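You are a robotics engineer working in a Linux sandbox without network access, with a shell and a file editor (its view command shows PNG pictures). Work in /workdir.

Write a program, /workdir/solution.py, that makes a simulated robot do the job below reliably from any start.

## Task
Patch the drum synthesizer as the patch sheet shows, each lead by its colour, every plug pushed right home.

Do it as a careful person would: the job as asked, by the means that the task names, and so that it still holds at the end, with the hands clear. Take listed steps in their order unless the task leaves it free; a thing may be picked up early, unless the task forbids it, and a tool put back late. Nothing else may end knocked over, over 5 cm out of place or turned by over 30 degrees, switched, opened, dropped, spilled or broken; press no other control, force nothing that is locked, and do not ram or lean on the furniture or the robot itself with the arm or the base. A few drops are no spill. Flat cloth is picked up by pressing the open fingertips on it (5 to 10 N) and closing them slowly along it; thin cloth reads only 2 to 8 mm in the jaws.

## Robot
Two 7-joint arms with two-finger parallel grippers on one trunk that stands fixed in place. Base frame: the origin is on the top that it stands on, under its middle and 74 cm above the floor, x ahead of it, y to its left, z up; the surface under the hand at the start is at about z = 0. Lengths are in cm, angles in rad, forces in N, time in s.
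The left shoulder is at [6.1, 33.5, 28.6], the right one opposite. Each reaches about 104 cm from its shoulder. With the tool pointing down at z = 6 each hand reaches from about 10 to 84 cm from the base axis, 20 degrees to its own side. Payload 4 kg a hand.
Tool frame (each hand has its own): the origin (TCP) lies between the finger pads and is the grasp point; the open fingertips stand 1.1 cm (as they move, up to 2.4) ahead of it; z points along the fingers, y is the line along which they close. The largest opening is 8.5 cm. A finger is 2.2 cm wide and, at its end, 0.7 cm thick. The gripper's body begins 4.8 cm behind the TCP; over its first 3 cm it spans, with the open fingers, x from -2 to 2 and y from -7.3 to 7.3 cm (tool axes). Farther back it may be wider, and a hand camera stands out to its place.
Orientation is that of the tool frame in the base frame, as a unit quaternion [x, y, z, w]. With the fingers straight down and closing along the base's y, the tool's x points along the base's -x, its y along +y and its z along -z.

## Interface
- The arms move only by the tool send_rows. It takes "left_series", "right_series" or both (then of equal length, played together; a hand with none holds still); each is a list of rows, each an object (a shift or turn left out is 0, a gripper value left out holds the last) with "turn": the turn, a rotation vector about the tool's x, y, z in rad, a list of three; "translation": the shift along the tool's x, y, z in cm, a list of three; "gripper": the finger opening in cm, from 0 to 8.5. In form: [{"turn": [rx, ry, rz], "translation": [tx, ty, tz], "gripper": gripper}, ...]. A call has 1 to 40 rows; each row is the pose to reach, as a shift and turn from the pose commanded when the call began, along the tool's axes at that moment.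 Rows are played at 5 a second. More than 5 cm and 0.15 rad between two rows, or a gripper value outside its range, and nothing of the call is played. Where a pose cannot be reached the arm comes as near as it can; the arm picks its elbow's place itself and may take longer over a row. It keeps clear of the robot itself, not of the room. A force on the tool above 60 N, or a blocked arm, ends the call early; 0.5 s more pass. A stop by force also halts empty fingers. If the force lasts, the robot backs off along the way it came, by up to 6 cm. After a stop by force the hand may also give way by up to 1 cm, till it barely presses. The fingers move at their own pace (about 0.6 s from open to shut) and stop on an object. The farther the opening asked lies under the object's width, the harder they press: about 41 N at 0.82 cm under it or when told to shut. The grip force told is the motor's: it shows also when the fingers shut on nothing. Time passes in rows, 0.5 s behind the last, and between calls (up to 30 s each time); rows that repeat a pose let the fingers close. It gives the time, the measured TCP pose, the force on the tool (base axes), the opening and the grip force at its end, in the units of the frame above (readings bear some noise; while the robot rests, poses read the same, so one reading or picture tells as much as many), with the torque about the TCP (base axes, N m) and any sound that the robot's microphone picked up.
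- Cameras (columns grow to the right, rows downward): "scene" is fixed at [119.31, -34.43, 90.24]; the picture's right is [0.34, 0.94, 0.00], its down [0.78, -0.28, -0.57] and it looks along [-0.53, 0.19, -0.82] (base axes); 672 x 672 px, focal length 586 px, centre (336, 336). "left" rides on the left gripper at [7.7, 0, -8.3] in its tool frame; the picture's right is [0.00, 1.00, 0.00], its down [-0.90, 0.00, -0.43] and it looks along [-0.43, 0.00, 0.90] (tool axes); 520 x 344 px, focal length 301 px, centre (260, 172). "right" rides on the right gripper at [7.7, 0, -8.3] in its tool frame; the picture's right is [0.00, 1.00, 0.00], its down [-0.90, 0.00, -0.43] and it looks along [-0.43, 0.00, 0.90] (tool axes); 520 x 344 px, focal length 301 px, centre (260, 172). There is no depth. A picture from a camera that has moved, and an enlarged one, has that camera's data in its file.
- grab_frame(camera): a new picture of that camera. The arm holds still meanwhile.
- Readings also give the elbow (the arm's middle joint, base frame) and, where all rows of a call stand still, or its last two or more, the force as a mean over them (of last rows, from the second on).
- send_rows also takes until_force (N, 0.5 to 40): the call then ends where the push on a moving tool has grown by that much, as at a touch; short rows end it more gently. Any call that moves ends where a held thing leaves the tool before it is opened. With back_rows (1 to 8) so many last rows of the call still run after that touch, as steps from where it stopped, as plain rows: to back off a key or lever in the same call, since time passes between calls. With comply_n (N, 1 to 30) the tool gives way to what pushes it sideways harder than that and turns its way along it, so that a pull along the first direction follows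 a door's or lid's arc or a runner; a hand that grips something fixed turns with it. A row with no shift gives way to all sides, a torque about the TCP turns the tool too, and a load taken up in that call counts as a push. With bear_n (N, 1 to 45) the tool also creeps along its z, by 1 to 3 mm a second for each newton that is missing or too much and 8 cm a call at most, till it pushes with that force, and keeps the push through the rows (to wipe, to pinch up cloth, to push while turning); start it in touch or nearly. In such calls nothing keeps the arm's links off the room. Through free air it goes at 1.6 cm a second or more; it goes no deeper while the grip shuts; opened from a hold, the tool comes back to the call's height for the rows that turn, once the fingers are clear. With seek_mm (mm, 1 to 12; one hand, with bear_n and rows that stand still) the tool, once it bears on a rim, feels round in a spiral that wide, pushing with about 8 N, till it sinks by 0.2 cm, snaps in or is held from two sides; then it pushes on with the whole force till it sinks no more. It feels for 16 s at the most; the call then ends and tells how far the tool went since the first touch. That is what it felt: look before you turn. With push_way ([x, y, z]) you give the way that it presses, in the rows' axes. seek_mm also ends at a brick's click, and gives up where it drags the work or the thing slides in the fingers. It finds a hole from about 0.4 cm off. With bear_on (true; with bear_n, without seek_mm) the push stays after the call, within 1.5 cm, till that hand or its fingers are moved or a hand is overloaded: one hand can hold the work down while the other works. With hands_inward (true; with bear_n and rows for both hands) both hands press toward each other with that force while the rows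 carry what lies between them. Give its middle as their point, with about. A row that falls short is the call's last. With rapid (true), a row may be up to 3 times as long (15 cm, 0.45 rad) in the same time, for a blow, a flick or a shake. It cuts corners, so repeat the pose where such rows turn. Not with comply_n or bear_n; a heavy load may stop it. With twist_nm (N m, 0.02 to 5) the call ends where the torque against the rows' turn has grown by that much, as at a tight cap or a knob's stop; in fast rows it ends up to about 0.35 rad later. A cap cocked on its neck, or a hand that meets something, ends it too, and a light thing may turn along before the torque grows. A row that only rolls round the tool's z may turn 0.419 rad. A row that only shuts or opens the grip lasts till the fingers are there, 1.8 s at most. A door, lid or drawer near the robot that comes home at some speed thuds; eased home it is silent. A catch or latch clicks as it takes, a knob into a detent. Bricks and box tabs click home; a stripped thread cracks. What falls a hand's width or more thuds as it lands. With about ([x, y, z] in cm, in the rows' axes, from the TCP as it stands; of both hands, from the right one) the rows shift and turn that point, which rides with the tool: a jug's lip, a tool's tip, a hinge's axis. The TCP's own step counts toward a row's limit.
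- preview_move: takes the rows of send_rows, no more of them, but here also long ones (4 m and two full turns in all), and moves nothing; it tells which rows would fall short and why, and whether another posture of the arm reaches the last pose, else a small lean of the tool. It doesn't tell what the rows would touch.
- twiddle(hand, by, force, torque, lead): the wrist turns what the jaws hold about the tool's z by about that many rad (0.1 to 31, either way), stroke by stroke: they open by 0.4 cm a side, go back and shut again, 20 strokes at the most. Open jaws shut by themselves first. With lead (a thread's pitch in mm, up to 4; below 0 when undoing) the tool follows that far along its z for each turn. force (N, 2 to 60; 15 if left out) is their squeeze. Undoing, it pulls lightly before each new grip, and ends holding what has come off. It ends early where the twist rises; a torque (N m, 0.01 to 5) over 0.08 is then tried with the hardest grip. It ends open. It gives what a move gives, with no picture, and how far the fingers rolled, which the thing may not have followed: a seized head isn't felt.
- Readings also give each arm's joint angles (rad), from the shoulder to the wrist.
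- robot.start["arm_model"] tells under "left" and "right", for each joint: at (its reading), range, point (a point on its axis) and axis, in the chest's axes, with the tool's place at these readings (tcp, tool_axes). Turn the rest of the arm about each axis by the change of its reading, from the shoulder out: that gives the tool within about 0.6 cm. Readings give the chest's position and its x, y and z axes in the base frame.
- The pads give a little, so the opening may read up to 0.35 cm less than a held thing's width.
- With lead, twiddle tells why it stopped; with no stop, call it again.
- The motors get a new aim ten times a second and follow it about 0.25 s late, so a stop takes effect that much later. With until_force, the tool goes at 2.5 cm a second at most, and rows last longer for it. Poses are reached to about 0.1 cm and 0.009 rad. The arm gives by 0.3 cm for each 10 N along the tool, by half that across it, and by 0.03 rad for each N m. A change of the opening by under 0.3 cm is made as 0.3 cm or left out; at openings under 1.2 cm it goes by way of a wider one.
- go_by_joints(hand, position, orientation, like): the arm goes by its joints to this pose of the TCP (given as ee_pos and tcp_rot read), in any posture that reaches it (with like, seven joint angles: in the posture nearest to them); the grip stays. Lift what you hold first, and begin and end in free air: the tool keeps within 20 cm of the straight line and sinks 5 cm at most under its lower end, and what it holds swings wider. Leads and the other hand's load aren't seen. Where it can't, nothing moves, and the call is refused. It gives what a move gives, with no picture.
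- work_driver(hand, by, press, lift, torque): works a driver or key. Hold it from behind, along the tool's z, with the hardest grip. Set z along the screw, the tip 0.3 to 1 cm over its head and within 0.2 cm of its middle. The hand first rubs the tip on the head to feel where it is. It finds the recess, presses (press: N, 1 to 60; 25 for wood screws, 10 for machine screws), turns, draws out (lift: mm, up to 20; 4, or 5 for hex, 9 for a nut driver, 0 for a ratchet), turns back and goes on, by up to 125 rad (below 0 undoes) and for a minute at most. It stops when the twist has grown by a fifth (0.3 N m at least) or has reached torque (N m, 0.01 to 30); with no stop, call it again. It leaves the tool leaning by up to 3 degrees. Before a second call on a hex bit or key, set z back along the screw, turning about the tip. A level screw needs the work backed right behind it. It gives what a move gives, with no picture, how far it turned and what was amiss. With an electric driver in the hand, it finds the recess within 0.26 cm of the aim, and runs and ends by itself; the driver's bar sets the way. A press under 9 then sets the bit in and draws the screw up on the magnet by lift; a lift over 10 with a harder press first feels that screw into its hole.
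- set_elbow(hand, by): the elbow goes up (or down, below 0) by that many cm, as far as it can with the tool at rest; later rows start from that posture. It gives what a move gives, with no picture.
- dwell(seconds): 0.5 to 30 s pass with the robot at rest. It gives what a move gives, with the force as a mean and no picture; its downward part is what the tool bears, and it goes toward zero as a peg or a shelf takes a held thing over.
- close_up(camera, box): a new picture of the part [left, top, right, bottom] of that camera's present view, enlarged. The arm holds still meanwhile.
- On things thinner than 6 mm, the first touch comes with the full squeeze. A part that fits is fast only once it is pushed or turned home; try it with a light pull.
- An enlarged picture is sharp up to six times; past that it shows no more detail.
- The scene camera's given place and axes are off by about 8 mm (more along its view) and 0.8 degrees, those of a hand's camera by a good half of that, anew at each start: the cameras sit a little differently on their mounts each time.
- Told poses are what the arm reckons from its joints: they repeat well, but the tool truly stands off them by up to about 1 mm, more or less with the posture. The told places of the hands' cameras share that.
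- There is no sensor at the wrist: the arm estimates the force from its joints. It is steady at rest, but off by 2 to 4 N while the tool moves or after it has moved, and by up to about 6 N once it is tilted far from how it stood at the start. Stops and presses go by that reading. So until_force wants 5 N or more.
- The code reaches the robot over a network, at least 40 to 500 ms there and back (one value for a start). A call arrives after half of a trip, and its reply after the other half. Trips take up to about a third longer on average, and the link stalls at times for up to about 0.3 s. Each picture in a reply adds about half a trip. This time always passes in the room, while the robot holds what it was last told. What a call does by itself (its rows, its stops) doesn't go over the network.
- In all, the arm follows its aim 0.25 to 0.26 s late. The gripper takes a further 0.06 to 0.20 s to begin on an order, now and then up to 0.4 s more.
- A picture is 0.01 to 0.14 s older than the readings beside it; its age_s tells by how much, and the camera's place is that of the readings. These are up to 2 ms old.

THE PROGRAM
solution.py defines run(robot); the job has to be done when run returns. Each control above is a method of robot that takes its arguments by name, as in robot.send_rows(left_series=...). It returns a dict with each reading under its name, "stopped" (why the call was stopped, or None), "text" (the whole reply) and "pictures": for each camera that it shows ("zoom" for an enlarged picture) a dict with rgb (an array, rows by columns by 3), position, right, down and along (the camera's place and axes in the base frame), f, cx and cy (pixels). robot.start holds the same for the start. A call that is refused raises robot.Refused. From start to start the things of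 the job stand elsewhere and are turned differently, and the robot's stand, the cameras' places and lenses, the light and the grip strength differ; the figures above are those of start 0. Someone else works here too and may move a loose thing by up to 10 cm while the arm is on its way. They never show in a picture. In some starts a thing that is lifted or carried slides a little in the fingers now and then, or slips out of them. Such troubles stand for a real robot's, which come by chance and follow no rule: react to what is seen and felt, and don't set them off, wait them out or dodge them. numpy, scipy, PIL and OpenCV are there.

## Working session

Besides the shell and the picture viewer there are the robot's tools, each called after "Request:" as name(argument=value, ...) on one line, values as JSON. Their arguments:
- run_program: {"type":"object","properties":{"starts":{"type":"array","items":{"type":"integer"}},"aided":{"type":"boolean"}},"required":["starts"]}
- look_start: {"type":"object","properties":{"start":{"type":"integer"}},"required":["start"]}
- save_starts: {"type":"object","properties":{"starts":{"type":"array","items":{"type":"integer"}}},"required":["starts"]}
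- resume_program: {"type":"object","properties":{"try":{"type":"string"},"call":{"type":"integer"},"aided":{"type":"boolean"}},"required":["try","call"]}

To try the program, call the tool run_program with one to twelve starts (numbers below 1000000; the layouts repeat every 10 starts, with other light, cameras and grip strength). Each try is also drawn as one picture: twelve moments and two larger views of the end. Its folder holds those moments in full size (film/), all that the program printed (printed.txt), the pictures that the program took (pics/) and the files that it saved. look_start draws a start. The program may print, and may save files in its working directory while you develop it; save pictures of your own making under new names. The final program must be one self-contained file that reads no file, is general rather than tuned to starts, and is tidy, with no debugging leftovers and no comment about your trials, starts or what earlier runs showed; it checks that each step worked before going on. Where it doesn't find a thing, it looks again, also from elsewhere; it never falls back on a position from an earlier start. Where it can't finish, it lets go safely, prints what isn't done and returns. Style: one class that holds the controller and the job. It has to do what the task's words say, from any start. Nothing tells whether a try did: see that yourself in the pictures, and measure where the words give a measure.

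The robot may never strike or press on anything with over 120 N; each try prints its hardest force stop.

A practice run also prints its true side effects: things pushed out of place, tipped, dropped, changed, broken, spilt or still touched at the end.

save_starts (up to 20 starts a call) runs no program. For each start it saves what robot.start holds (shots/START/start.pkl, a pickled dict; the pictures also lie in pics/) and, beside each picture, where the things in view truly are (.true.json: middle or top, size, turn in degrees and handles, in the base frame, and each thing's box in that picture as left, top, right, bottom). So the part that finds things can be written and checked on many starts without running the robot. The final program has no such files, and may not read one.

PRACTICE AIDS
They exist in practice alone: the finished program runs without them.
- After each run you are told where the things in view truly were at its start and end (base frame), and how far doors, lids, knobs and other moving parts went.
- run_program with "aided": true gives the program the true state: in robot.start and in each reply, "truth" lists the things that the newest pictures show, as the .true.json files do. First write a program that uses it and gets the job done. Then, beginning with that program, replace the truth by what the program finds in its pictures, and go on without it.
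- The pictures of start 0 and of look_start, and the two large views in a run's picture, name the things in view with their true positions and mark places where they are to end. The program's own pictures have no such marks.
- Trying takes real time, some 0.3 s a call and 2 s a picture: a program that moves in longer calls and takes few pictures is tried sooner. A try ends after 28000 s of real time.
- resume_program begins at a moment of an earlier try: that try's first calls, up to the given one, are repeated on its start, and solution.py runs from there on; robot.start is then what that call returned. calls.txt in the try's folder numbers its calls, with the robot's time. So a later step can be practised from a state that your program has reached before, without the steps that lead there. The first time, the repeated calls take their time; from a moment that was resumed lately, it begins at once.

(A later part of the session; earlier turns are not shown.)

```bash
cd /workdir && cat src/4_see.py
```

```text
    # ------------------------------------------------------------------ synthesizer, mat and sheet

    def picture(self, camera, around=None, span=None):
        """A new picture; enlarged to show span cm about a point if these are given."""
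        if span is None:
            raw = self.robot.grab_frame(camera=camera)['pictures'][camera]
        else:
            whole = self.lens(camera)
            size = np.array(whole.rgb.shape[1::-1], float)
            half = size / 2 * np.clip(span * whole.f / length(around - whole.at) / size.min(), 1 / 6, 1)
            middle = np.clip(project(whole, around), half, size - half)
            box = np.concatenate([middle - half, middle + half])
            raw = self.robot.close_up(camera=camera, box=box.tolist())['pictures']['zoom']
        return self.make_view(camera, raw)

    def make_view(self, camera, raw):
        told = np.array(raw['position'], float), axes(raw['along'], np.array(raw['right'], float))
        view = SimpleNamespace(camera=camera, rgb=np.asarray(raw['rgb'], np.float32) / 255, told=told,
                               f=raw['f'], centre=np.array([raw['cx'], raw['cy']], float), tints={}, inks={})
        view.grey = np.log(view.rgb.mean(-1) + 0.04)
        return self.mounted(view, self.mount_error[camera])

    @staticmethod
    def mounted(view, error):
        """The view, moved by how its camera truly sits on its mount."""
        view.at = view.told[0] + view.told[1] @ error[:3]
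        view.axes = view.told[1] @ Rotation.from_rotvec(error[3:]).as_matrix()
        return view

    def lens(self, camera):
        """The geometry of a camera's whole view as it stands now."""
        view = SimpleNamespace(**vars(self.first_view[camera]))
        if camera in HANDS:
            (p, R), (offset, turned) = self.pose(camera), self.mount[camera]
            view.told = p + R @ offset, R @ turned
        return self.mounted(view, self.mount_error[camera])

    def on_synth(self, points):
        return self.synth[0] + np.asarray(points, float) @ self.synth[1].T

    def from_synth(self, points):
        return (points - self.synth[0]) @ self.synth[1]

    @staticmethod
    def match(view, template, scale, planes, size, method=cv2.TM_CCOEFF_NORMED):
        """Where a template fits best on the given planes: likeness, middle, right and down."""
        best = (-1., None, None, None)
        grey = blur(view.grey, 0.4 * view.f / length(planes[0][0] - view.at) / scale)
        for middle, right, down in planes:
            flat = flatten(view, grey, middle, right, down, size, scale)
            likeness = np.nan_to_num(cv2.matchTemplate(flat, template, method))
            value, place = peak(np.where(abs(likeness - 1) > 1e-3, likeness, 0))
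            shift = (place - (np.array(likeness.shape[::-1]) - 1) / 2) / scale
            if value > best[0]:
                best = value, middle + shift[0] * right + shift[1] * down, right, down
        return best

    def find_synth(self, view, middle, yaws, size, scale):
        """Look for the panel, with its dark band, rings and labels."""
        x, y = np.meshgrid(np.arange(-15.95, 16, 0.1), np.arange(7.75, -7.8, -0.1))
        panel = np.where((abs(x) < 15.7) & (abs(y - 2.6) < 2.3), 0.14, 0.27)
        for jack in JACKS:
            r = np.hypot(x - jack[0], y - jack[1])
            panel = np.where(r < 0.4, 0.08, np.where(r < 0.92, 0.48, panel))
            panel += 0.28 * ((abs(x - jack[0]) < 1.3) & (abs(y - jack[1] + 1.9) < 0.35))
        panel = cv2.resize(panel.astype(np.float32), None, fx=scale / 10, fy=scale / 10, interpolation=cv2.INTER_AREA)
        planes = [(middle, heading(yaw), heading(yaw - np.pi / 2)) for yaw in yaws]
        likeness, middle, right, _ = self.match(view, blur(np.log(panel + 0.04), 0.5), scale, planes, size)
        return likeness, (middle, axes(UP, right))

    def in_relief(self, view):
        """The view with only its fine detail left, all of it equally strong."""
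        scale = view.f / length(self.synth[0] - view.at)
        view.grey = np.tanh((blur(view.grey, 0.15 * scale) - blur(view.grey, scale)) / 0.15)
        return view

    def portray(self, view):
        """Keep a picture of the synthesizer, with less weight on what repeats from jack to jack."""
        right, back, _ = self.synth[1].T
        flat, pitch = flatten(view, self.in_relief(view).grey, self.synth[0], right, -back, (36, 23), 6), 23
        flat = flat - 0.3 * (np.roll(flat, pitch, 1) + np.roll(flat, -pitch, 1))
        self.portrait = flat - flat.mean()

    def track(self, exactly=False):
        """Follow the synthesizer and its mat by the likeness to its portrait; tell whether they have been moved."""
        middle, yaw = self.synth[0], self.yaw(self.synth)
        for span, scale, size, steps in ((None, 3, (66, 53), np.arange(-30, 31, 2.5)),
                                         (45, 6, (39, 26), np.arange(-2, 2.1, 0.25))):
            view = self.in_relief(self.picture('scene', middle, span))
            template = cv2.resize(self.portrait, None, fx=scale / 6, fy=scale / 6, interpolation=cv2.INTER_AREA)
            planes = [(middle, heading(yaw + step), heading(yaw + step - np.pi / 2)) for step in steps * DEG]
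            likeness, middle, right, _ = self.match(view, template / np.sum(template ** 2), scale, planes, size, cv2.TM_CCORR)
            yaw = bearing(right)
            moved = length(middle - self.synth[0]) + 13 * length(right - self.synth[1][:, 0])
            if likeness < 0.2 or (moved < 0.25 and not exactly):
                return False
        self.synth = middle, axes(UP, right)
        if moved > 1:
            self.find_mat(self.picture('scene'))
        return moved > 0.4

    def find_rings(self, view):
        """The jacks that show clearly, each with its pixel."""
        scale, right, down = 14, self.synth[1][:, 0], -self.synth[1][:, 1]
        r = np.hypot(*np.mgrid[-17:18, -17:18]) / scale
        ring, rim = ramp(r, 0.6, 0.7) * ramp(r, 0.96, 0.86), ramp(r, 0.9, 1.0) * ramp(r, 1.22, 1.12)
        kernel = (ring / ring.sum() - rim / rim.sum()).astype(np.float32)
        found = {}
        for index, jack in enumerate(self.on_synth(JACKS)):
            if in_view(view, jack, 1.5 * view.f / length(jack - view.at)):
                flat = flatten(view, view.grey, jack, right, down, (4.5, 4.5), scale)
                answer = cv2.matchTemplate(flat, kernel, cv2.TM_CCORR)
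                value, place = peak(answer)
                shift = (place - (len(answer) - 1) / 2) / scale
                if value > 0.22:
                    found[index] = project(view, jack + shift[0] * right + shift[1] * down)
        return found

    def adjust(self, sightings):
        """Fit the synthesizer's pose and the cameras' mounts to the rings seen; give the scatter in cm."""
        cameras = sorted({view.camera for view, _ in sightings})

        def misfit(x):
            self.synth = x[:3], turn(UP, x[3])
            jacks, out = self.on_synth(JACKS), [[(x[2] - MAT - HEIGHT) / 0.1]]
            for camera, error in zip(cameras, x[4:].reshape(-1, 6)):
                self.mount_error[camera] = error
                out.append(error / np.repeat([0.4, 0.5 * DEG], 3) / (2 if camera == 'scene' else 1))
            for view, rings in sightings:
                seen = jacks[list(rings)]
                off = project(self.mounted(view, self.mount_error[view.camera]), seen) - list(rings.values())
                out.append((off * length(seen - view.at)[:, None] / view.f).ravel() / 0.08)
            return np.concatenate(out)

        start = [*self.synth[0], self.yaw(self.synth), *np.ravel([self.mount_error[c] for c in cameras])]
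        best = least_squares(misfit, start, loss='soft_l1', x_scale='jac').x
        return 0.08 * np.median(abs(misfit(best)[1 + 6 * len(cameras):]))

    @staticmethod
    def yaw(pose):
        return bearing(pose[1][:, 0])

    def find_mat(self, view):
        """Fit the outline of the dark mat that the synthesizer stands on."""
        t = np.linspace(-0.47, 0.47, 16)[:, None]
        normals = np.repeat([[1., 0, 0], [-1, 0, 0], [0, 1, 0], [0, -1, 0]], len(t), 0)
        edge = (normals / 2 + np.tile(t, (4, 1)) * normals[:, [1, 0, 2]]) * [*MAT_SIZE, 0]
        grey, top = blur(view.grey, 0.7), self.synth[0][2] - HEIGHT

        def score(x):
            R, middle = turn(UP, x[:, 2]), np.column_stack([x[:, :2], np.full(len(x), top)])
            shade = lambda out: sample(grey, project(view, middle[:, None] + (edge + out * normals) @ R.mT))
            return sum(np.clip(shade(d) - shade(-d), -0.3, 0.4).mean(1) for d in (0.3, 1., 2.5))

        x, _ = maximise(score, [*self.on_synth([15, 0, 0])[:2], self.yaw(self.synth)], [5, 5, 0.06], self.rng)
        self.mat = np.array([*x[:2], top]), turn(UP, x[2])

    def find_sheet(self, view):
        """Look for the sheet's diagram near the synthesizer; give the colour of each of its marks."""
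        x, y = np.meshgrid(np.arange(-20.75, 20.8, 0.1), np.arange(27.15, 9.2, -0.1))
        paper = np.where((abs(x) < 19.75) & (abs(y - 18.2) < 8.05), 0.33, 0.8)
        for mark in MARKS:
            r = np.hypot(x - mark[0], y - mark[1])
            paper = np.where((r > 0.8) & (r < 1.05), 0.8, paper)
            paper += 0.17 * ((abs(x - mark[0]) < 2.2) & (abs(abs(y - 18) - 6.15) < 0.45) & (abs(y - mark[1]) < 4))
        middle, yaw, lean = self.on_synth([3, 31, 9]), self.yaw(self.synth), SHEET_LEAN
        for scale, size, steps, leans in ((1.5, (90, 60), (8 * DEG, 6.), [0]), (3, (50, 26), (2 * DEG, 1.5), [-1, 0, 1])):
            template = cv2.resize(paper.astype(np.float32), None, fx=scale / 10, fy=scale / 10,
                                  interpolation=cv2.INTER_AREA)
            planes = [(middle + b * steps[1] * unit(middle - view.at), heading(yaw + a * steps[0]),
                       heading(yaw + a * steps[0] - np.pi / 2, lean + c * 3 * DEG - np.pi / 2))
                      for a, b, c in zip(*grid(range(-4, 5), range(-3, 4), leans))]
            likeness, middle, right, down = self.match(view, blur(np.log(template + 0.04), 0.5), scale, planes, size)
            yaw = bearing(right)
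        marks = middle + MARKS[:, :1] * right - (MARKS[:, 1:] - 18.2) * down
        if likeness < 0.6 or not in_view(view, marks).all():
            return None
        foot = at_height(view, project(view, middle + 18.2 * down), 0.)
        self.sheet = foot, axes(UP, right)
        spots = marks[:, None] + 0.3 * np.array([right, -right, down, -down, 0 * right])
        hsv = cv2.cvtColor(np.median(sample(view.rgb, project(view, spots)), 1)[None], cv2.COLOR_RGB2HSV)[0]
        return [None if v < 0.4 * hsv[:, 2].max() else 'white' if s < 0.35 else
                min(HUES, key=lambda colour: abs((h - HUES[colour] + 180) % 360 - 180)) for h, s, v in hsv]

    # ------------------------------------------------------------------ plugs in pictures

    @staticmethod
    def tint(view, colour):
        """How much each pixel looks like the colour; for white, only differences count."""
        if colour not in view.tints:
            rgb = blur(view.rgb, 0.7)
            hue, saturation, value = np.moveaxis(cv2.cvtColor(rgb, cv2.COLOR_RGB2HSV), -1, 0)
            if colour == 'white':
                tint = 2 * np.log(rgb.min(-1) + 0.04) - ramp(saturation, 0.2, 0.5)
            else:
                off = abs((hue - HUES[colour] + 180) % 360 - 180)
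                tint = ramp(off, 40, 22) if colour in ('green', 'blue') else ramp(off, 15, 9)
                low = {'orange': 0.6, 'yellow': 0.48, 'red': 0.45}.get(colour, 0.3)
                tint = tint * ramp(saturation, low, low + 0.18) * ramp(value, 0.08, 0.18)
            view.tints[colour] = tint.astype(np.float32)
        return view.tints[colour]

    @staticmethod
    def contrast(view, image, outline, shoulder, axis, steps):
        """Inside less outside, at each step across each point of the outlines of plugs."""
        ray = unit(shoulder - 1.6 * axis - view.at)
        side, ahead = unit(np.cross(axis, ray)), unit(axis - ray * dot(axis, ray))
        bulge = np.cross(side, axis)
        bulge *= np.sign(dot(bulge, ahead))
        s, r, b, out, on = np.vstack([outline, outline * [1, -1, 1, -1, 1]]).T[..., None]
        points = shoulder[:, None] - s * axis[:, None] + r * side[:, None] + b * bulge[:, None]
        pixels = project(view, points)
        across = 10 * (project(view, points + 0.1 * (out * side[:, None] + on * ahead[:, None])) - pixels)
        differences = [sample(image, pixels - step * across) - sample(image, pixels + step * across) for step in steps]
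        differences = np.hstack(differences)
        return (differences.T * np.tile(in_view(view, points), len(steps)).T).T

    def plug_score(self, view, colour, shoulder, axis, steps=(0.15, 0.3)):
        """How well, from 0 to 1, plugs at these shoulders and axes match a patch of the colour."""
        return np.clip(self.contrast(view, self.tint(view, colour), BODY_OUTLINE, shoulder, axis, steps), -0.3, 1).mean(1)

    def edge_score(self, view, colour, shoulder, axis, steps):
        """How well their outlines lie on edges; this is exact, but only tells near the right place."""
        if colour not in view.inks:
            rgb = blur(view.rgb, 0.6)
            weights = [0, 0, 0.1] if colour == 'white' else np.cos((HUES[colour] - np.array([0, 120, 240])) * DEG)
            view.inks[colour] = np.dstack([rgb @ np.float32(weights), np.log(rgb + 0.06)])
        jumps = self.contrast(view, view.inks[colour], np.vstack([BODY_OUTLINE, PIN_OUTLINE]), shoulder, axis, steps)
        ink, edge = jumps[..., 0], length(jumps[..., 1:])
        on_body = np.resize(np.arange(len(BODY_OUTLINE) + len(PIN_OUTLINE)) < len(BODY_OUTLINE), ink.shape[1])
        return (0.65 * edge / (edge + 0.35) + 0.35 * on_body * ink / (abs(ink) + 0.1)).mean(1)

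    def support(self, points):
        """The height of what lies under these points: panel, mat or table."""
        at, on_mat = self.from_synth(points), (points - self.mat[0]) @ self.mat[1]
        panel = (abs(at[..., 0]) < END) & (at[..., 1] > FRONT) & (at[..., 1] < BACK)
        return np.where(panel, self.synth[0][2], self.mat[0][2] * np.all(abs(on_mat[..., :2]) < MAT_SIZE / 2, -1))

    def inland(self, points):
        """How far points lie behind the mat's front edge; the table ends soon before it."""
        return (points - self.mat[0]) @ self.mat[1][:, 1] + MAT_SIZE[1] / 2

    def spot_plugs(self, view, colour):
        """The loose plugs of a colour that one picture shows, taken to lie level, the clearest first."""
        height, width = view.grey.shape
        scale = view.f / length(at_height(view, [width / 2, height / 2], 1.) - view.at)
        tint = self.tint(view, colour)
        core = blur(tint, 0.35 * scale)
        blob = core - blur(tint, 1.2 * scale)
        reach = 2 * int(0.6 * scale) + 1
        rows, cols = np.nonzero((blob >= cv2.dilate(blob, np.ones((reach, reach)))) & (blob > 0.2))
        pixels = np.column_stack([cols, rows])[np.argsort(-core[rows, cols])] + 0.5
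        middles = at_height(view, pixels, LYING)
        for level in (self.mat[0][2], self.synth[0][2]):
            raised = at_height(view, pixels, level + LYING)
            middles = np.where(self.support(raised)[:, None] >= level, raised, middles)
        found = []
        yaw, back, aside = grid(np.arange(0, 360, 12) * DEG, np.linspace(0.4, 2.9, 6), (-0.2, 0, 0.2))
        for middle in middles[self.may_hold_plug(view, middles, colour)][:25]:
            shoulders = middle + back[:, None] * heading(yaw) + aside[:, None] * heading(yaw + np.pi / 2)
            k = self.plug_score(view, colour, shoulders, heading(yaw), (0.3,)).argmax()
            level = lambda x: (np.column_stack([x[:, :2], np.full(len(x), middle[2])]), heading(x[:, 2]))
            x, score = maximise(lambda x: self.plug_score(view, colour, *level(x)),
                                [*shoulders[k, :2], yaw[k]], [0.2, 0.2, 0.1], self.rng, 4, 100)
            found.append(make_plug(colour, level(x[None])[0][0], heading(x[2]), score))
        cores = [sample(core, project(view, behind(plug, np.array([[[0.8], [2.6]]])))).mean() for plug in found]
        for plug, value in zip(found, cores):
            plug.score -= 0.3 * (max(cores) - value)
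        plugs = []
        for plug in sorted(found, key=lambda plug: -plug.score):
            if plug.score > 0.4 and all(length(behind(plug, 1.6) - behind(other, 1.6)) > 1.2 for other in plugs):
                plugs.append(plug)
        return plugs

    def fit_plug(self, views, plug):
        """The place and direction of a plug that fit several pictures, from its outline in the first."""
        def score(x, measure, steps):
            shoulder, axis = x[:, :3], heading(x[:, 3], x[:, 4])
            lowest = shoulder[:, 2] + np.minimum(PIN * axis[:, 2] + 0.4, np.minimum(-BARREL * axis[:, 2], 0)) - LYING
            gap = lowest - self.support(shoulder - axis)
            likeness = np.mean([measure(view, plug.colour, shoulder, axis, steps) for view in views], 0)
            return likeness - 0.1 * abs(x[:, 4]) - 0.15 * abs(np.clip(gap, -2, 0.4))

        ray = unit(plug.shoulder - views[0].at)
        depth, slant = grid(np.arange(-8, 7, 0.3), np.arange(-60, 61, 12) * DEG)
        axis = turn(unit(np.cross(ray, plug.axis)), slant) @ plug.axis
        x = np.column_stack([plug.shoulder + depth[:, None] * ray, bearing(axis), np.arcsin(axis[:, 2])])
        x = x[score(x, self.plug_score, (0.15, 0.3)).argmax()]
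        spread = np.array([0.2, 0.2, 0.3, 0.06, 0.12])
        x, value = maximise(lambda x: score(x, self.plug_score, (0.2, 0.3)), x, spread, self.rng, 5, 200)
        x, edges = maximise(lambda x: score(x, self.edge_score, (0.06, 0.12, 0.2)), x, spread * 0.7, self.rng, 9, 200)
        return make_plug(plug.colour, x[:3], heading(x[3], x[4]), value / 2 + edges)

    def ridge(self, view, colour, points):
        """How clearly, from 0 to 1, a cable of the colour shows at each of these points."""
        if (colour, 'ridge') not in view.tints:
            tint, scale = self.tint(view, colour), view.f / length(points[0] - view.at)
            view.tints[colour, 'ridge'] = np.tanh(np.maximum(blur(tint, 0.15 * scale) - blur(tint, scale), 0) / 0.4)
        return sample(view.tints[colour, 'ridge'], project(view, points[:, None]))[:, 0] * in_view(view, points)

    def follow(self, views, plug):
        """Points of a plug's cable, 1 cm apart from the plug on, as far as all the pictures show it."""
        paths, ways, scores = behind(plug, BARREL + RELIEF)[None, None], -plug.axis[None], np.zeros(1)
        best = 0., paths[0]
        for _ in range(14):
            parent = np.arange(4000) % len(paths)
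            bend = self.rng.normal(0, 0.25, (len(parent), 3))
            ways = unit(ways[parent] + bend)
            points = paths[parent, -1] + ways
            seen = np.min([self.ridge(view, plug.colour, points) for view in views], 0)
            height = points[:, 2] - self.support(points) - THIN
            scores = scores[parent] + seen - 0.25 - 0.4 * length(bend) ** 2 - np.maximum(-height, 0.02 * height)
            order = np.argsort(-scores)
            keep = order[np.sort(np.unique(np.round(points[order] / 0.15), axis=0, return_index=True)[1])[:200]]
            paths, ways, scores = np.hstack([paths[parent[keep]], points[keep, None]]), ways[keep], scores[keep]
            best = max(best, (scores[0], paths[0]), key=lambda pair: pair[0])
        return best[1]

    def overhang(self, view, colour):
        """Where a cable of the colour runs off the front of the mat, if it does."""
        line = self.mat[0] * [1, 1, 0] + np.column_stack(grid(np.arange(-45, 25, 0.2), -MAT_SIZE[1] / 2 - 2, 0.5)) @ self.mat[1].T
        seen = self.ridge(view, colour, line) * self.may_hold_plug(view, line, colour)
        return line[seen.argmax()] if seen.max() > 0.45 else None

    def stands_in(self, view, colour, jack):
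        """How much it looks as if a plug of the colour stood in a jack, home or not."""
        shoulder = self.on_synth(JACKS[jack]) + np.arange(-0.2, 2.6, 0.1)[:, None] * UP
        axis = np.broadcast_to(-UP, shoulder.shape)
        return np.max(self.plug_score(view, colour, shoulder, axis) / 2
                      + self.edge_score(view, colour, shoulder, axis, (0.06, 0.12, 0.2)))

    def foot(self, view, colour, jack):
        """How much it looks as if the plug in a jack ended at each of the heights GAPS over the panel."""
        middle = self.on_synth(JACKS[jack])
        rim = middle + LYING * heading(bearing(view.at - middle) + np.linspace(-1, 1, 13))
        points = rim + GAPS[:, None, None] * UP
        sight = unit(middle - view.at)
        steep, tint, jumps = np.hypot(*sight[:2]), self.tint(view, colour), []
        for step in (0.06, 0.14):
            over, under = (project(view, points + side * step / steep * UP) for side in (1, -1))
            rgb = sample(view.rgb, under)
            plain = ramp((rgb.max(-1) - rgb.min(-1)) / (rgb.max(-1) + 0.1), 0.5, 0.3)
            jumps.append(plain * np.clip(sample(tint, over) - sample(tint, under), 0, 1) * in_view(view, points))
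        return steep ** 2 * np.mean(jumps, (0, 2))

    def lies_free(self, view, plugs):
        """Whether a lead shows unbroken from one plug to the other, with no other lead across it."""
        tint, scale = self.tint(view, plugs[0].colour), view.f / length(plugs[0].shoulder - view.at)
        _, parts = cv2.connectedComponents(np.uint8(tint - blur(tint, 1.5 * scale) > 0.25))
        ends = sample(np.float32(parts), np.floor(project(view, np.array([[behind(plug, 2) for plug in plugs]]))) + 0.5)
        return ends.min() == ends.max() > 0

    def fit_held(self, expected, play=0.4):
        """The plug between the fingers, in the tool frame; it may have slid from where it is expected by about play."""
        def unpack(x):
            axis = np.stack([np.sin(x[:, 0]), 0 * x[:, 0], np.cos(x[:, 0])], -1)
            return pinch + x[:, 1:2] * axis + x[:, 2:3] * np.cross([0, 1, 0], axis) + x[:, 3:] * [0, 1, 0], axis

        def score(x, steps):
            shoulder, axis = unpack(x)
            doubt = np.hypot(length((x - [slant, place, 0, 0]) / [0.15, play, 0.2, 0.3]), 1)
            return self.edge_score(view, expected.colour, p + shoulder @ R.T, axis @ R.T, steps) - 0.022 * doubt

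        (p, R), slant, place = self.pose(), self.slant(expected), self.grip_place(expected)
        pinch, view = behind(expected, place), self.picture(self.hand, p + R @ [0.5, 0, TIP], 10 + play)
        x = np.column_stack(grid(slant + np.arange(-36, 37, 6) * DEG, place + np.arange(-3, 3.6, 0.12), (-0.4, 0, 0.4), [0]))
        x = x[score(x, (0.08, 0.16)).argmax()]
        x, value = maximise(lambda x: score(x, (0.03, 0.06, 0.12)), x, [0.1, 0.2, 0.25, 0.05], self.rng, 10, 200)
        (shoulder,), (axis,) = unpack(x[None])
        shoulder = shoulder + BLOOM * unit(shoulder - self.mount[self.hand][0])
        return make_plug(expected.colour, shoulder * [1, 0, 1], axis, value)

    @staticmethod
    def slant(held):
        """The angle from the fingers to the held plug, towards the camera's side."""
        return np.arctan2(held.axis[0], held.axis[2])

    @staticmethod
    def grip_place(held):
        """How far behind its shoulder the held plug comes out from between the pads."""
        x, _, z = held.axis
        return max((held.shoulder[2] - TIP) / max(z, 1e-3) if z > 0 else -9,
                   (np.sign(x) * held.shoulder[0] - PAD) / max(abs(x), 1e-3))

    def may_hold_plug(self, view, points, colour):
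        """False far from the work, and where the sheet, an arm or a seated plug of this colour shows."""
        at = self.from_synth(points)
        good = (abs(at[:, 0]) < 65) & (at[:, 1] > -30) & (at[:, 1] < 55)
        way = points[:, None] + np.linspace(0, 1, 150)[:, None] * (view.at - points)[:, None]
        good &= self.sheet_distance(way).min(1) > 0.3
        if view.camera == 'scene':
            good &= rod_distance(way, self.links(HANDS[0]) + self.links(HANDS[1])).min(1) > -1
        for jack in self.seated.intersection(self.patch.get(colour, ())):
            good &= length(way - self.on_synth(JACKS[jack]) - 1.8 * UP).min(1) > 1.8
        return good

    def sheet_distance(self, points):
        at = (points - self.sheet[0]) @ self.sheet[1]
        sin, cos = np.sin(SHEET_LEAN), np.cos(SHEET_LEAN)
        block = box_distance(at, [-SHEET_SIZE[0] / 2, 0, -5], [SHEET_SIZE[0] / 2, 17, SHEET_SIZE[1] * cos])
        return np.maximum(block, at[..., 2] * sin - at[..., 1] * cos)
```

```bash
cd /workdir && sed -n 1,330p src/5_job.py
```

```text
    # ------------------------------------------------------------------ looking about

    def viewpoint(self, target, like, distance=22., across=None, way=-2.5 * UP):
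        """Plan to see a target much this way and with the tool much like this; from two sides of a line if given."""
        yaw, tilt, roll, far = grid(bearing(like[:, 0]) + np.arange(0, 360, 20) * DEG, np.arange(-30, 91, 15) * DEG,
                                    np.array([-25, 0, 25]) * DEG, distance + np.arange(0, 25, 6))
        R = turn(heading(yaw), roll) @ tool(yaw, tilt)
        sight = R @ SIGHT
        p = target - far[:, None] * sight - R @ self.mount[self.hand][0]
        cost = 0.7 * (3 - (like * R).sum((1, 2))) + length(way) - sight @ way + 0.06 * (far - distance)
        places = [p]
        if across is not None:
            aside = unit(np.cross(sight, across))
            aside *= np.where(dot(aside, p - self.pose()[0]) > 0, 0.2, -0.2) * far[:, None]
            places = [p - aside, p + aside]
        for place in places:
            cost[self.headroom(place, R) < -1] = np.inf
            left = np.flatnonzero(np.isfinite(cost))
            cost[left[self.hand_room(place[left], R[left], AJAR) < 3]] = np.inf
        return self.choose(cost, R, *places)

    def facing(self, yaw, tilt):
        """Tool axes turned by yaw from the way that the synthesizer faces."""
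        return tool(self.yaw(self.synth) - np.pi / 2 + yaw, tilt)

    def survey(self):
        """Find the synthesizer, its mat and the sheet, and read which jacks each lead joins."""
        for swing in (0, 0.6, -0.6):
            for self.hand in HANDS[::-1]:
                self.rest(swing)
            view = self.picture('scene')
            _, (middle, R) = self.find_synth(view, np.array([60, 0, MAT + HEIGHT]), np.arange(0, 360, 4) * DEG, (170, 170), 2)
            close = self.picture('scene', middle, 45)
            likeness, self.synth = self.find_synth(close, middle, bearing(R[:, 0]) + np.arange(-4, 4.1, 0.5) * DEG, (38, 22), 5)
            if likeness < 0.5:
                continue
            marks = self.find_sheet(view) or ()
            self.patch = {colour: [k for k, mark in enumerate(marks) if mark == colour] for colour in COLOURS if colour in marks}
            self.hand = min(HANDS, key=lambda hand: length(self.arms[hand].shoulder - self.synth[0]))
            if self.patch and all(len(jacks) == 2 for jacks in self.patch.values()) and self.calibrate(close):
                view, close = (self.mounted(taken, self.mount_error['scene']) for taken in (view, close))
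                self.find_mat(view)
                self.find_sheet(view)
                self.portray(close)
                return
        raise Setback('the synthesizer or its sheet was not found')

    def calibrate(self, close):
        """See the jacks from several sides, to learn just where they are and how the cameras sit."""
        sightings = [(close, self.find_rings(close))]
        for yaw, tilt in ((-60, 45), (60, 45), (90, 0), (0, 15), (-90, 0), (0, 50), (180, 30)):
            plan = self.viewpoint(self.synth[0], self.facing(yaw * DEG, tilt * DEG), 27.)
            if not plan:
                continue
            self.travel(plan)
            view, known = self.picture(self.hand), self.synth
            yaws = self.yaw(known) + np.arange(-3, 3.1, 0.5) * DEG
            likeness, found = self.find_synth(view, known[0], yaws, (38, 22), 5)
            self.synth = found if likeness > 0.35 else known
            sightings = [(seen, rings) for seen, rings in (*sightings, (view, self.find_rings(view))) if len(rings) >= 3]
            self.synth = known
            if sightings and self.adjust(sightings) < 0.08 and len(sightings) >= 5:
                return True
        return False

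    def free_jacks(self, colour):
        return [jack for jack in self.patch[colour] if jack not in self.seated]

    def spot(self, view, colour):
        """Note where a lead's loose plugs are, or last were if they are hidden; tell whether it lies free."""
        count, found, closer = len(self.free_jacks(colour)), [], []
        for guess in self.spot_plugs(view, colour)[:count + 2]:
            if len(found) < count and not any(in_view(close, guess.shoulder, 100) for close in closer):
                closer.append(self.picture('scene', behind(guess, 10), 42))
                found += self.apart([plug for plug in self.spot_plugs(closer[-1], colour) if plug.score > 0.72], found)
        self.loose[colour] = (found + self.apart(self.loose[colour], found))[:count]
        return len(found) > 1 and self.lies_free(closer[-1], found[:2])

    @staticmethod
    def apart(plugs, others):
        return [plug for plug in plugs if all(length(behind(plug, 1.6) - behind(other, 1.6)) > 1.4 for other in others)]

    def to_synth(self, points):
        return box_distance(self.from_synth(points), *SYNTH_PARTS[0])

    def guesses(self, colour):
        """Where loose plugs of a colour seem to be, the easiest to take first; looks ever further."""
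        def trouble(plug):
            plan = self.grasp(plug)
            return (plan.cost if plan else 9) + 0.1 * self.to_synth(plug.shoulder)

        yield from sorted(self.loose[colour], key=trouble)
        for _ in range(2):
            self.rest()
            self.track()
            view = self.picture('scene')
            self.spot(view, colour)
            yield from self.loose[colour]
            crossing = self.overhang(self.picture('scene', self.on_synth([0, -20, -HEIGHT]), 70), colour)
            if crossing is None:
                break
            self.rake_in(crossing, colour)
        for x, y in ((24, 0), (-26, 0), (0, -10), (0, 8), (-30, 22), (42, -5)):
            target = self.on_synth([x, y, -3])
            plan = self.viewpoint(target, self.facing(0, 15 * DEG), 36.)
            if plan:
                self.travel(plan)
                plugs = self.spot_plugs(self.picture(self.hand, target, 40), colour)
                yield from [plug for plug in plugs[:2] if plug.score > (0.75 if colour == 'white' else 0.6)]
        yield from self.spot_plugs(view, colour)[:3]

    def examine(self, guess):
        """Look closely at a plug from two sides; at its cable too, if its barrel seems hard to take."""
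        plan = self.grasp(guess)
        target = behind(guess, 1 if plan and plan.cost < EASY else 5)
        outward = tool(bearing(target - self.arms[self.hand].shoulder), 30 * DEG)
        plan = self.viewpoint(target, plan.R if plan else outward, across=guess.axis)
        if not plan:
            return None
        self.travel(plan)
        views = [self.picture(self.hand, target, 24)]
        self.move(plan.places[1], opening=AJAR)
        views.append(self.picture(self.hand, target, 24))
        for pair in (views, views[::-1]):
            plugs = [self.fit_plug(pair, plug) for plug in self.spot_plugs(pair[0], guess.colour)[:3]]
            plugs = [plug for plug in plugs if plug.score > (0.77 if self.setbacks[guess.colour] < 3 else 0.7)]
            if plugs:
                plug = max(plugs, key=lambda plug: plug.score - 0.1 * min(length(plug.shoulder - guess.shoulder), 5))
                plug.cable = self.follow(views, plug)
                return plug
        return None

    # ------------------------------------------------------------------ picking up

    def neighbours(self, plug):
        """The other loose plugs, as rods."""
        others = [other for colour, plugs in self.loose.items()
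                  for other in (self.apart(plugs, [plug]) if colour == plug.colour else plugs)]
        return [(behind(other, -PIN), behind(other, BARREL), RADIUS) for other in others]

    def approach(self, plug, cost, p, R, opening, floor, spare):
        """Choose among grasps; one whose fingers have to stay more than spare higher to clear the floor is no good."""
        points, radii = self.hull(p, R, opening)
        lift = np.maximum(floor - 0.02 - (points[..., 2] - radii).min(1), 0)
        p, points, left = p + lift[:, None] * UP, points + lift[:, None, None] * UP, np.flatnonzero(lift < spare)
        cost = np.where(lift < spare, cost + (lift / 0.3) ** 2, np.inf)
        cost += self.setbacks[plug.colour] * self.rng.random(len(p))
        gap = self.hand_room(p[left], R[left], opening[left])
        crowd = rod_distance(points[left, :12], self.neighbours(plug)).min(1)
        cost[left] += np.where(gap < 0.25, np.inf, 0.6 * ramp(gap, 1, 0.25) + 3 * ramp(crowd, 0.3, -0.3))
        plan = self.choose(cost, R, p + np.maximum(-self.headroom(p, R), 6)[:, None] * UP, p, p + 11 * UP)
        if plan:
            plan.opening, plan.lift = opening[plan.index], lift[plan.index]
        return plan

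    def grasp(self, plug):
        """Plan to take a plug by its barrel, with the fingers tilted towards its tip."""
        tilt, skew, roll = grid(np.array([0, 12, 18, 24, 30, 37, 44, 51, 57]) * DEG, np.arange(-30, 31, 7.5) * DEG,
                                np.array([-60, -35, -16, -8, 0, 8, 16, 35, 60]) * DEG)
        yaw, pitch = bearing(plug.axis) + skew, np.arcsin(plug.axis[2])
        R = turn(heading(yaw, pitch), roll) @ tool(yaw, tilt + pitch)
        pinch = np.array([-PAD, 0, TIP]) + np.minimum(LYING / np.maximum(np.sin(tilt), 0.1), 1.7)[:, None] * [1, 0, 0]
        pinch[tilt == 0] = PAD, 0, TIP - LYING
        depth = (pinch[:, 0] + PAD) * np.sin(tilt) + (TIP - pinch[:, 2]) * np.cos(tilt)
        half = np.where(tilt > 0, 0.6, PAD)[:, None]
        p = behind(plug, GRIP_AT + half - 0.7 * skew[:, None] ** 2) + half * heading(yaw, pitch) - apply(R, pinch)
        cost = (0.3 * ((tilt - 31 * DEG) / (15 * DEG)) ** 2 + (skew / (30 * DEG)) ** 2 + (roll / (25 * DEG)) ** 2
                + ((LYING - depth) / 0.3) ** 2)
        floor = min(self.support(behind(plug, 1.6)), behind(plug, 1.6)[2] - 0.4)
        plan = self.approach(plug, cost, p, R, AJAR + 2.6 * abs(np.tan(skew)), floor, depth - 0.2)
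        if plan:
            axis = np.array([np.cos(tilt[plan.index]), 0, np.sin(tilt[plan.index])])
            plan.held = make_plug(plug.colour, pinch[plan.index] - plan.lift * plan.R[2] * [1, 0, 1] + GRIP_AT * axis, axis)
        return plan

    def nip(self, plug):
        """Plan to take a plug by its cable, which the fingers may meet much more askew."""
        k, back, skew, tilt = grid([k for k in (3, 4, 6, 8, 11) if k < len(plug.cable) - 1], (0, 1),
                                   np.arange(-70, 71, 10) * DEG, np.array([8, 20, 30, 40, 50, 60]) * DEG)
        if not len(k):
            return None
        at, way = plug.cable[k], plug.cable[k - 1] - plug.cable[k + 1]
        R = tool(bearing(way) + skew + np.pi * back, tilt)
        floor = np.minimum(self.support(at), at[:, 2] - THIN)
        depth = np.minimum(at[:, 2] - floor, 0.9)
        pinch = np.array([-PAD, 0, TIP]) + (depth / (np.sin(tilt) + np.cos(tilt)))[:, None] * [1, 0, -1]
        askew = np.arcsin(abs(dot(unit(way), R[:, :, 1])[:, 0]))
        cost = 0.15 * k + 3 * back + (askew / (45 * DEG)) ** 3 + ((tilt - 30 * DEG) / (40 * DEG)) ** 2
        plan = self.approach(plug, cost, at - apply(R, pinch), R, AJAR + 1.4 * np.tan(askew), floor, 0.1)
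        if plan:
            i = plan.index
            axis = np.array([np.cos(tilt[i]), 0, np.sin(tilt[i])]) * (1 - 2 * back[i])
            plan.held = make_plug(plug.colour, pinch[i] + (k[i] + BARREL + RELIEF) * axis, axis)
        return plan

    def find_loose(self, colour):
        """A loose plug of the colour, and a plan to take it: by its barrel if that is easy, else by its cable."""
        found = []
        for guess in self.guesses(colour):
            if self.apart([guess], found):
                plug = self.examine(guess)
                self.loose[colour] = self.apart(self.loose[colour], [guess, plug or guess]) + [plug] * bool(plug)
                plan = plug and self.grasp(plug)
                if plug and not (plan and plan.cost < EASY + self.setbacks[colour] % 2):
                    plan = self.nip(plug) or plan
                if plan:
                    return plug, plan
                found += self.apart([plug] * bool(plug), found)
            if len(found) == len(self.free_jacks(colour)):
                raise Setback('its plug lies where it cannot be taken')
        raise Setback('no plug was found within reach')

    def pick(self, colour):
        """Take a plug by its barrel; one that lies badly is first laid down better."""
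        for _ in range(3):
            plug, plan = self.find_loose(colour)
            (_, low, high), by_cable = plan.places, self.grip_place(plan.held) > BARREL
            self.travel(plan)
            self.move(low + 6 * UP, until_force=10)
            self.grip(plan.opening)
            view = self.picture(self.hand)
            if not by_cable and self.plug_score(view, colour, plug.shoulder[None], plug.axis[None], (0.2, 0.3))[0] < 0.3:
                raise Setback('the plug has moved')
            self.move(low + 2.5 * UP, until_force=12)
            stopped = self.slide(low - (0.45 if by_cable else 0.15) * UP, step=0.4, until_force=7)
            if stopped and self.pose()[0][2] > low[2] + 0.5:
                raise Setback('something is under the fingers')
            self.held = self.close_on_cable(plan) if by_cable else self.close_on_barrel(plan)
            self.loose[colour] = self.apart(self.loose[colour], [plug])
            if not by_cable:
                return self.move(high)
            self.move(high, until_force=15)
            self.lay_down()
        raise Setback('its plug lies where it cannot be taken')

    def close_on_cable(self, plan):
        self.grip(0)
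        if not 0.1 < self.opening() < 1.6:
            self.grip(plan.opening)
            raise Setback('the fingers did not close on the cable')
        return plan.held

    def close_on_barrel(self, plan):
        """Shut the fingers, which turns the plug in line with them; take it anew till it is held at the right place."""
        for chances in (2, 1, 0):
            self.grip(0)
            if not 0.25 < self.opening() < 1.6:
                break
            held = self.fit_held(plan.held, 0.4 + 0.5 * (plan.opening - AJAR) + (not self.on_barrel()))
            error = (held.shoulder - plan.held.shoulder) @ plan.held.axis
            if self.on_barrel() and (-0.75 < error < 0.5 or not chances):
                return held
            self.grip(AJAR + 0.3)
            target = self.aim[self.hand][0] + error * plan.R @ plan.held.axis
            self.slide(target + 0.25 * UP, step=0.5, until_force=10)
            self.slide(target, step=0.5, until_force=7)
        self.grip(plan.opening)
        raise Setback('the fingers did not close on the barrel')

    def on_barrel(self):
        return 1.1 < self.opening() < 1.6

    def look_in_hand(self):
        """Measure the held plug, and make sure that it is held well enough to be plugged in."""
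        self.held = self.fit_held(self.held)
        if not (self.on_barrel() and self.slant(self.held) > -0.1 and 0.4 < self.grip_place(self.held) < 2.5):
            raise Setback('the plug has to be taken anew')

    # ------------------------------------------------------------------ laying down

    def landings(self):
        """Places beside the synthesizer and directions for the held plug, each with the trouble of taking it there."""
        x, y, yaw = grid((-54, -50, -46, -42, 12, 17, 22), (-10, -4, 2, 8), np.arange(0, 360, 24) * DEG)
        place = self.mat[0] + np.column_stack([x, y, 0 * x]) @ self.mat[1].T
        place[:, 2] = self.support(place)
        retake = np.full(len(place), 7.)
        for tilt in (30 * DEG, 48 * DEG):
            R = tool(yaw, tilt)
            p = place + UP - TIP * R[:, :, 2]
            gap, chains = self.hand_room(p, R, AJAR), np.stack([p + 11 * UP, p + 2 * heading(yaw)], 1)
            retake = np.minimum(retake, self.postures(chains, R[:, None])[0] + 1.5 * ramp(gap, 4, 0.5) + 7 * (gap < 0.5))
        leads = [(tip, tip + 4 * (rear - tip), radius) for tip, rear, radius in self.neighbours(self.held)]
        cost = (2 * retake + 0.12 * length(place - self.pose()[0]) + 2 * ramp(rod_distance(place, leads), 5, 1)
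                + 3 * ramp(length(place - self.arms[self.hand].shoulder), 88, 100)
                + self.setbacks[self.held.colour] * self.rng.random(len(place)))
        if self.anchor is not None:
            cost += np.where(length(place - self.anchor) > CABLE - 8, np.inf, 1 - np.cos(yaw - bearing(place - self.anchor)))
        return place, yaw, cost

    def lay_down(self):
        """Put the held plug down where it can be taken well; one that dangles is drawn along till it lies."""
        place, yaw, cost = self.landings()
        slant, reach = self.slant(self.held), self.grip_place(self.held)
        k, droop = grid(np.arange(len(cost)), (0, 0.3, 0.6, -0.5, -1) if reach > BARREL + RELIEF else (0, 0.3, 0.6))
        R = tool(yaw[k] + np.pi * (slant < 0), np.clip(np.copysign(np.pi / 2 - droop, slant) - slant, -0.5, 0.95))
        p = place[k] - (reach - GRIP_AT) * heading(yaw[k]) - TIP * R[:, :, 2]
        points, radii = self.hull(p, R, AJAR)
        p[:, 2] += np.maximum(place[k, 2], self.support(p)) + 0.3 - (points[..., 2] - radii).min(1)
        spin = 3 - (self.pose()[1] * R).sum((1, 2))
        cost = np.where(self.hand_room(p, R, AJAR) < 1, np.inf, cost[k] + abs(droop) + 0.3 * spin)
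        plan = self.choose(cost, R, p + max(14, reach + PIN + 2) * UP + (reach + 1) * heading(yaw[k]), p)
        self.travel(plan)
        self.slide(plan.places[1], until_force=7)
        k = k[plan.index]
        self.loose[self.held.colour].append(make_plug(self.held.colour, place[k] + heading(yaw[k]) * GRIP_AT + LYING * UP,
                                                      heading(yaw[k])))
        self.let_go()

    def let_go(self):
        self.held = None
        self.grip(AJAR)
        self.climb(6)

    def rake_in(self, crossing, colour):
        """Draw a cable that hangs off the table's front back onto it, with the shut fingers."""
        x, y, yaw, tilt = grid((-37, -31, -26, 26, 31, 37, 43), (-4, 2, 8, 14), np.arange(0, 360, 30) * DEG,
                               np.array([-15, 0, 15, 30]) * DEG)
        R, crossing = tool(yaw, tilt), self.from_synth(crossing)
        points, radii = self.hull(np.zeros((len(R), 3)), R, 0.)
        lift = (0.25 - HEIGHT - (points[..., 2] - radii).min(1))[:, None] * UP - TIP * R[:, :, 2] * [1, 1, 0]
        start, corner, end = (self.on_synth(np.column_stack([along, across + 0 * x, 0 * x])) + lift for along, across in
                              ((crossing[0] - 8 * np.sign(x), crossing[1] + 4), (x, crossing[1] + 4), (x, y)))
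        jack = min(self.patch[colour], key=lambda jack: jack not in self.seated)
        drawn = length(end - self.on_synth(JACKS[jack])) + y - crossing[1]
        gap = np.min([self.hand_room(p, R, 0.) for p in (start, (start + corner) / 2, corner, end)], 0)
        cost = np.where(gap < 1, np.inf, 0.2 * abs(drawn - 60) + 2 * (x < 0) + ramp(gap, 6, 1))
        plan = self.choose(cost, R, start + 20 * UP, start, corner, end, end + 12 * UP)
        self.travel(plan)
        self.grip(0)
        any(self.slide(p, until_force=10) for p in plan.places[1:4])
```

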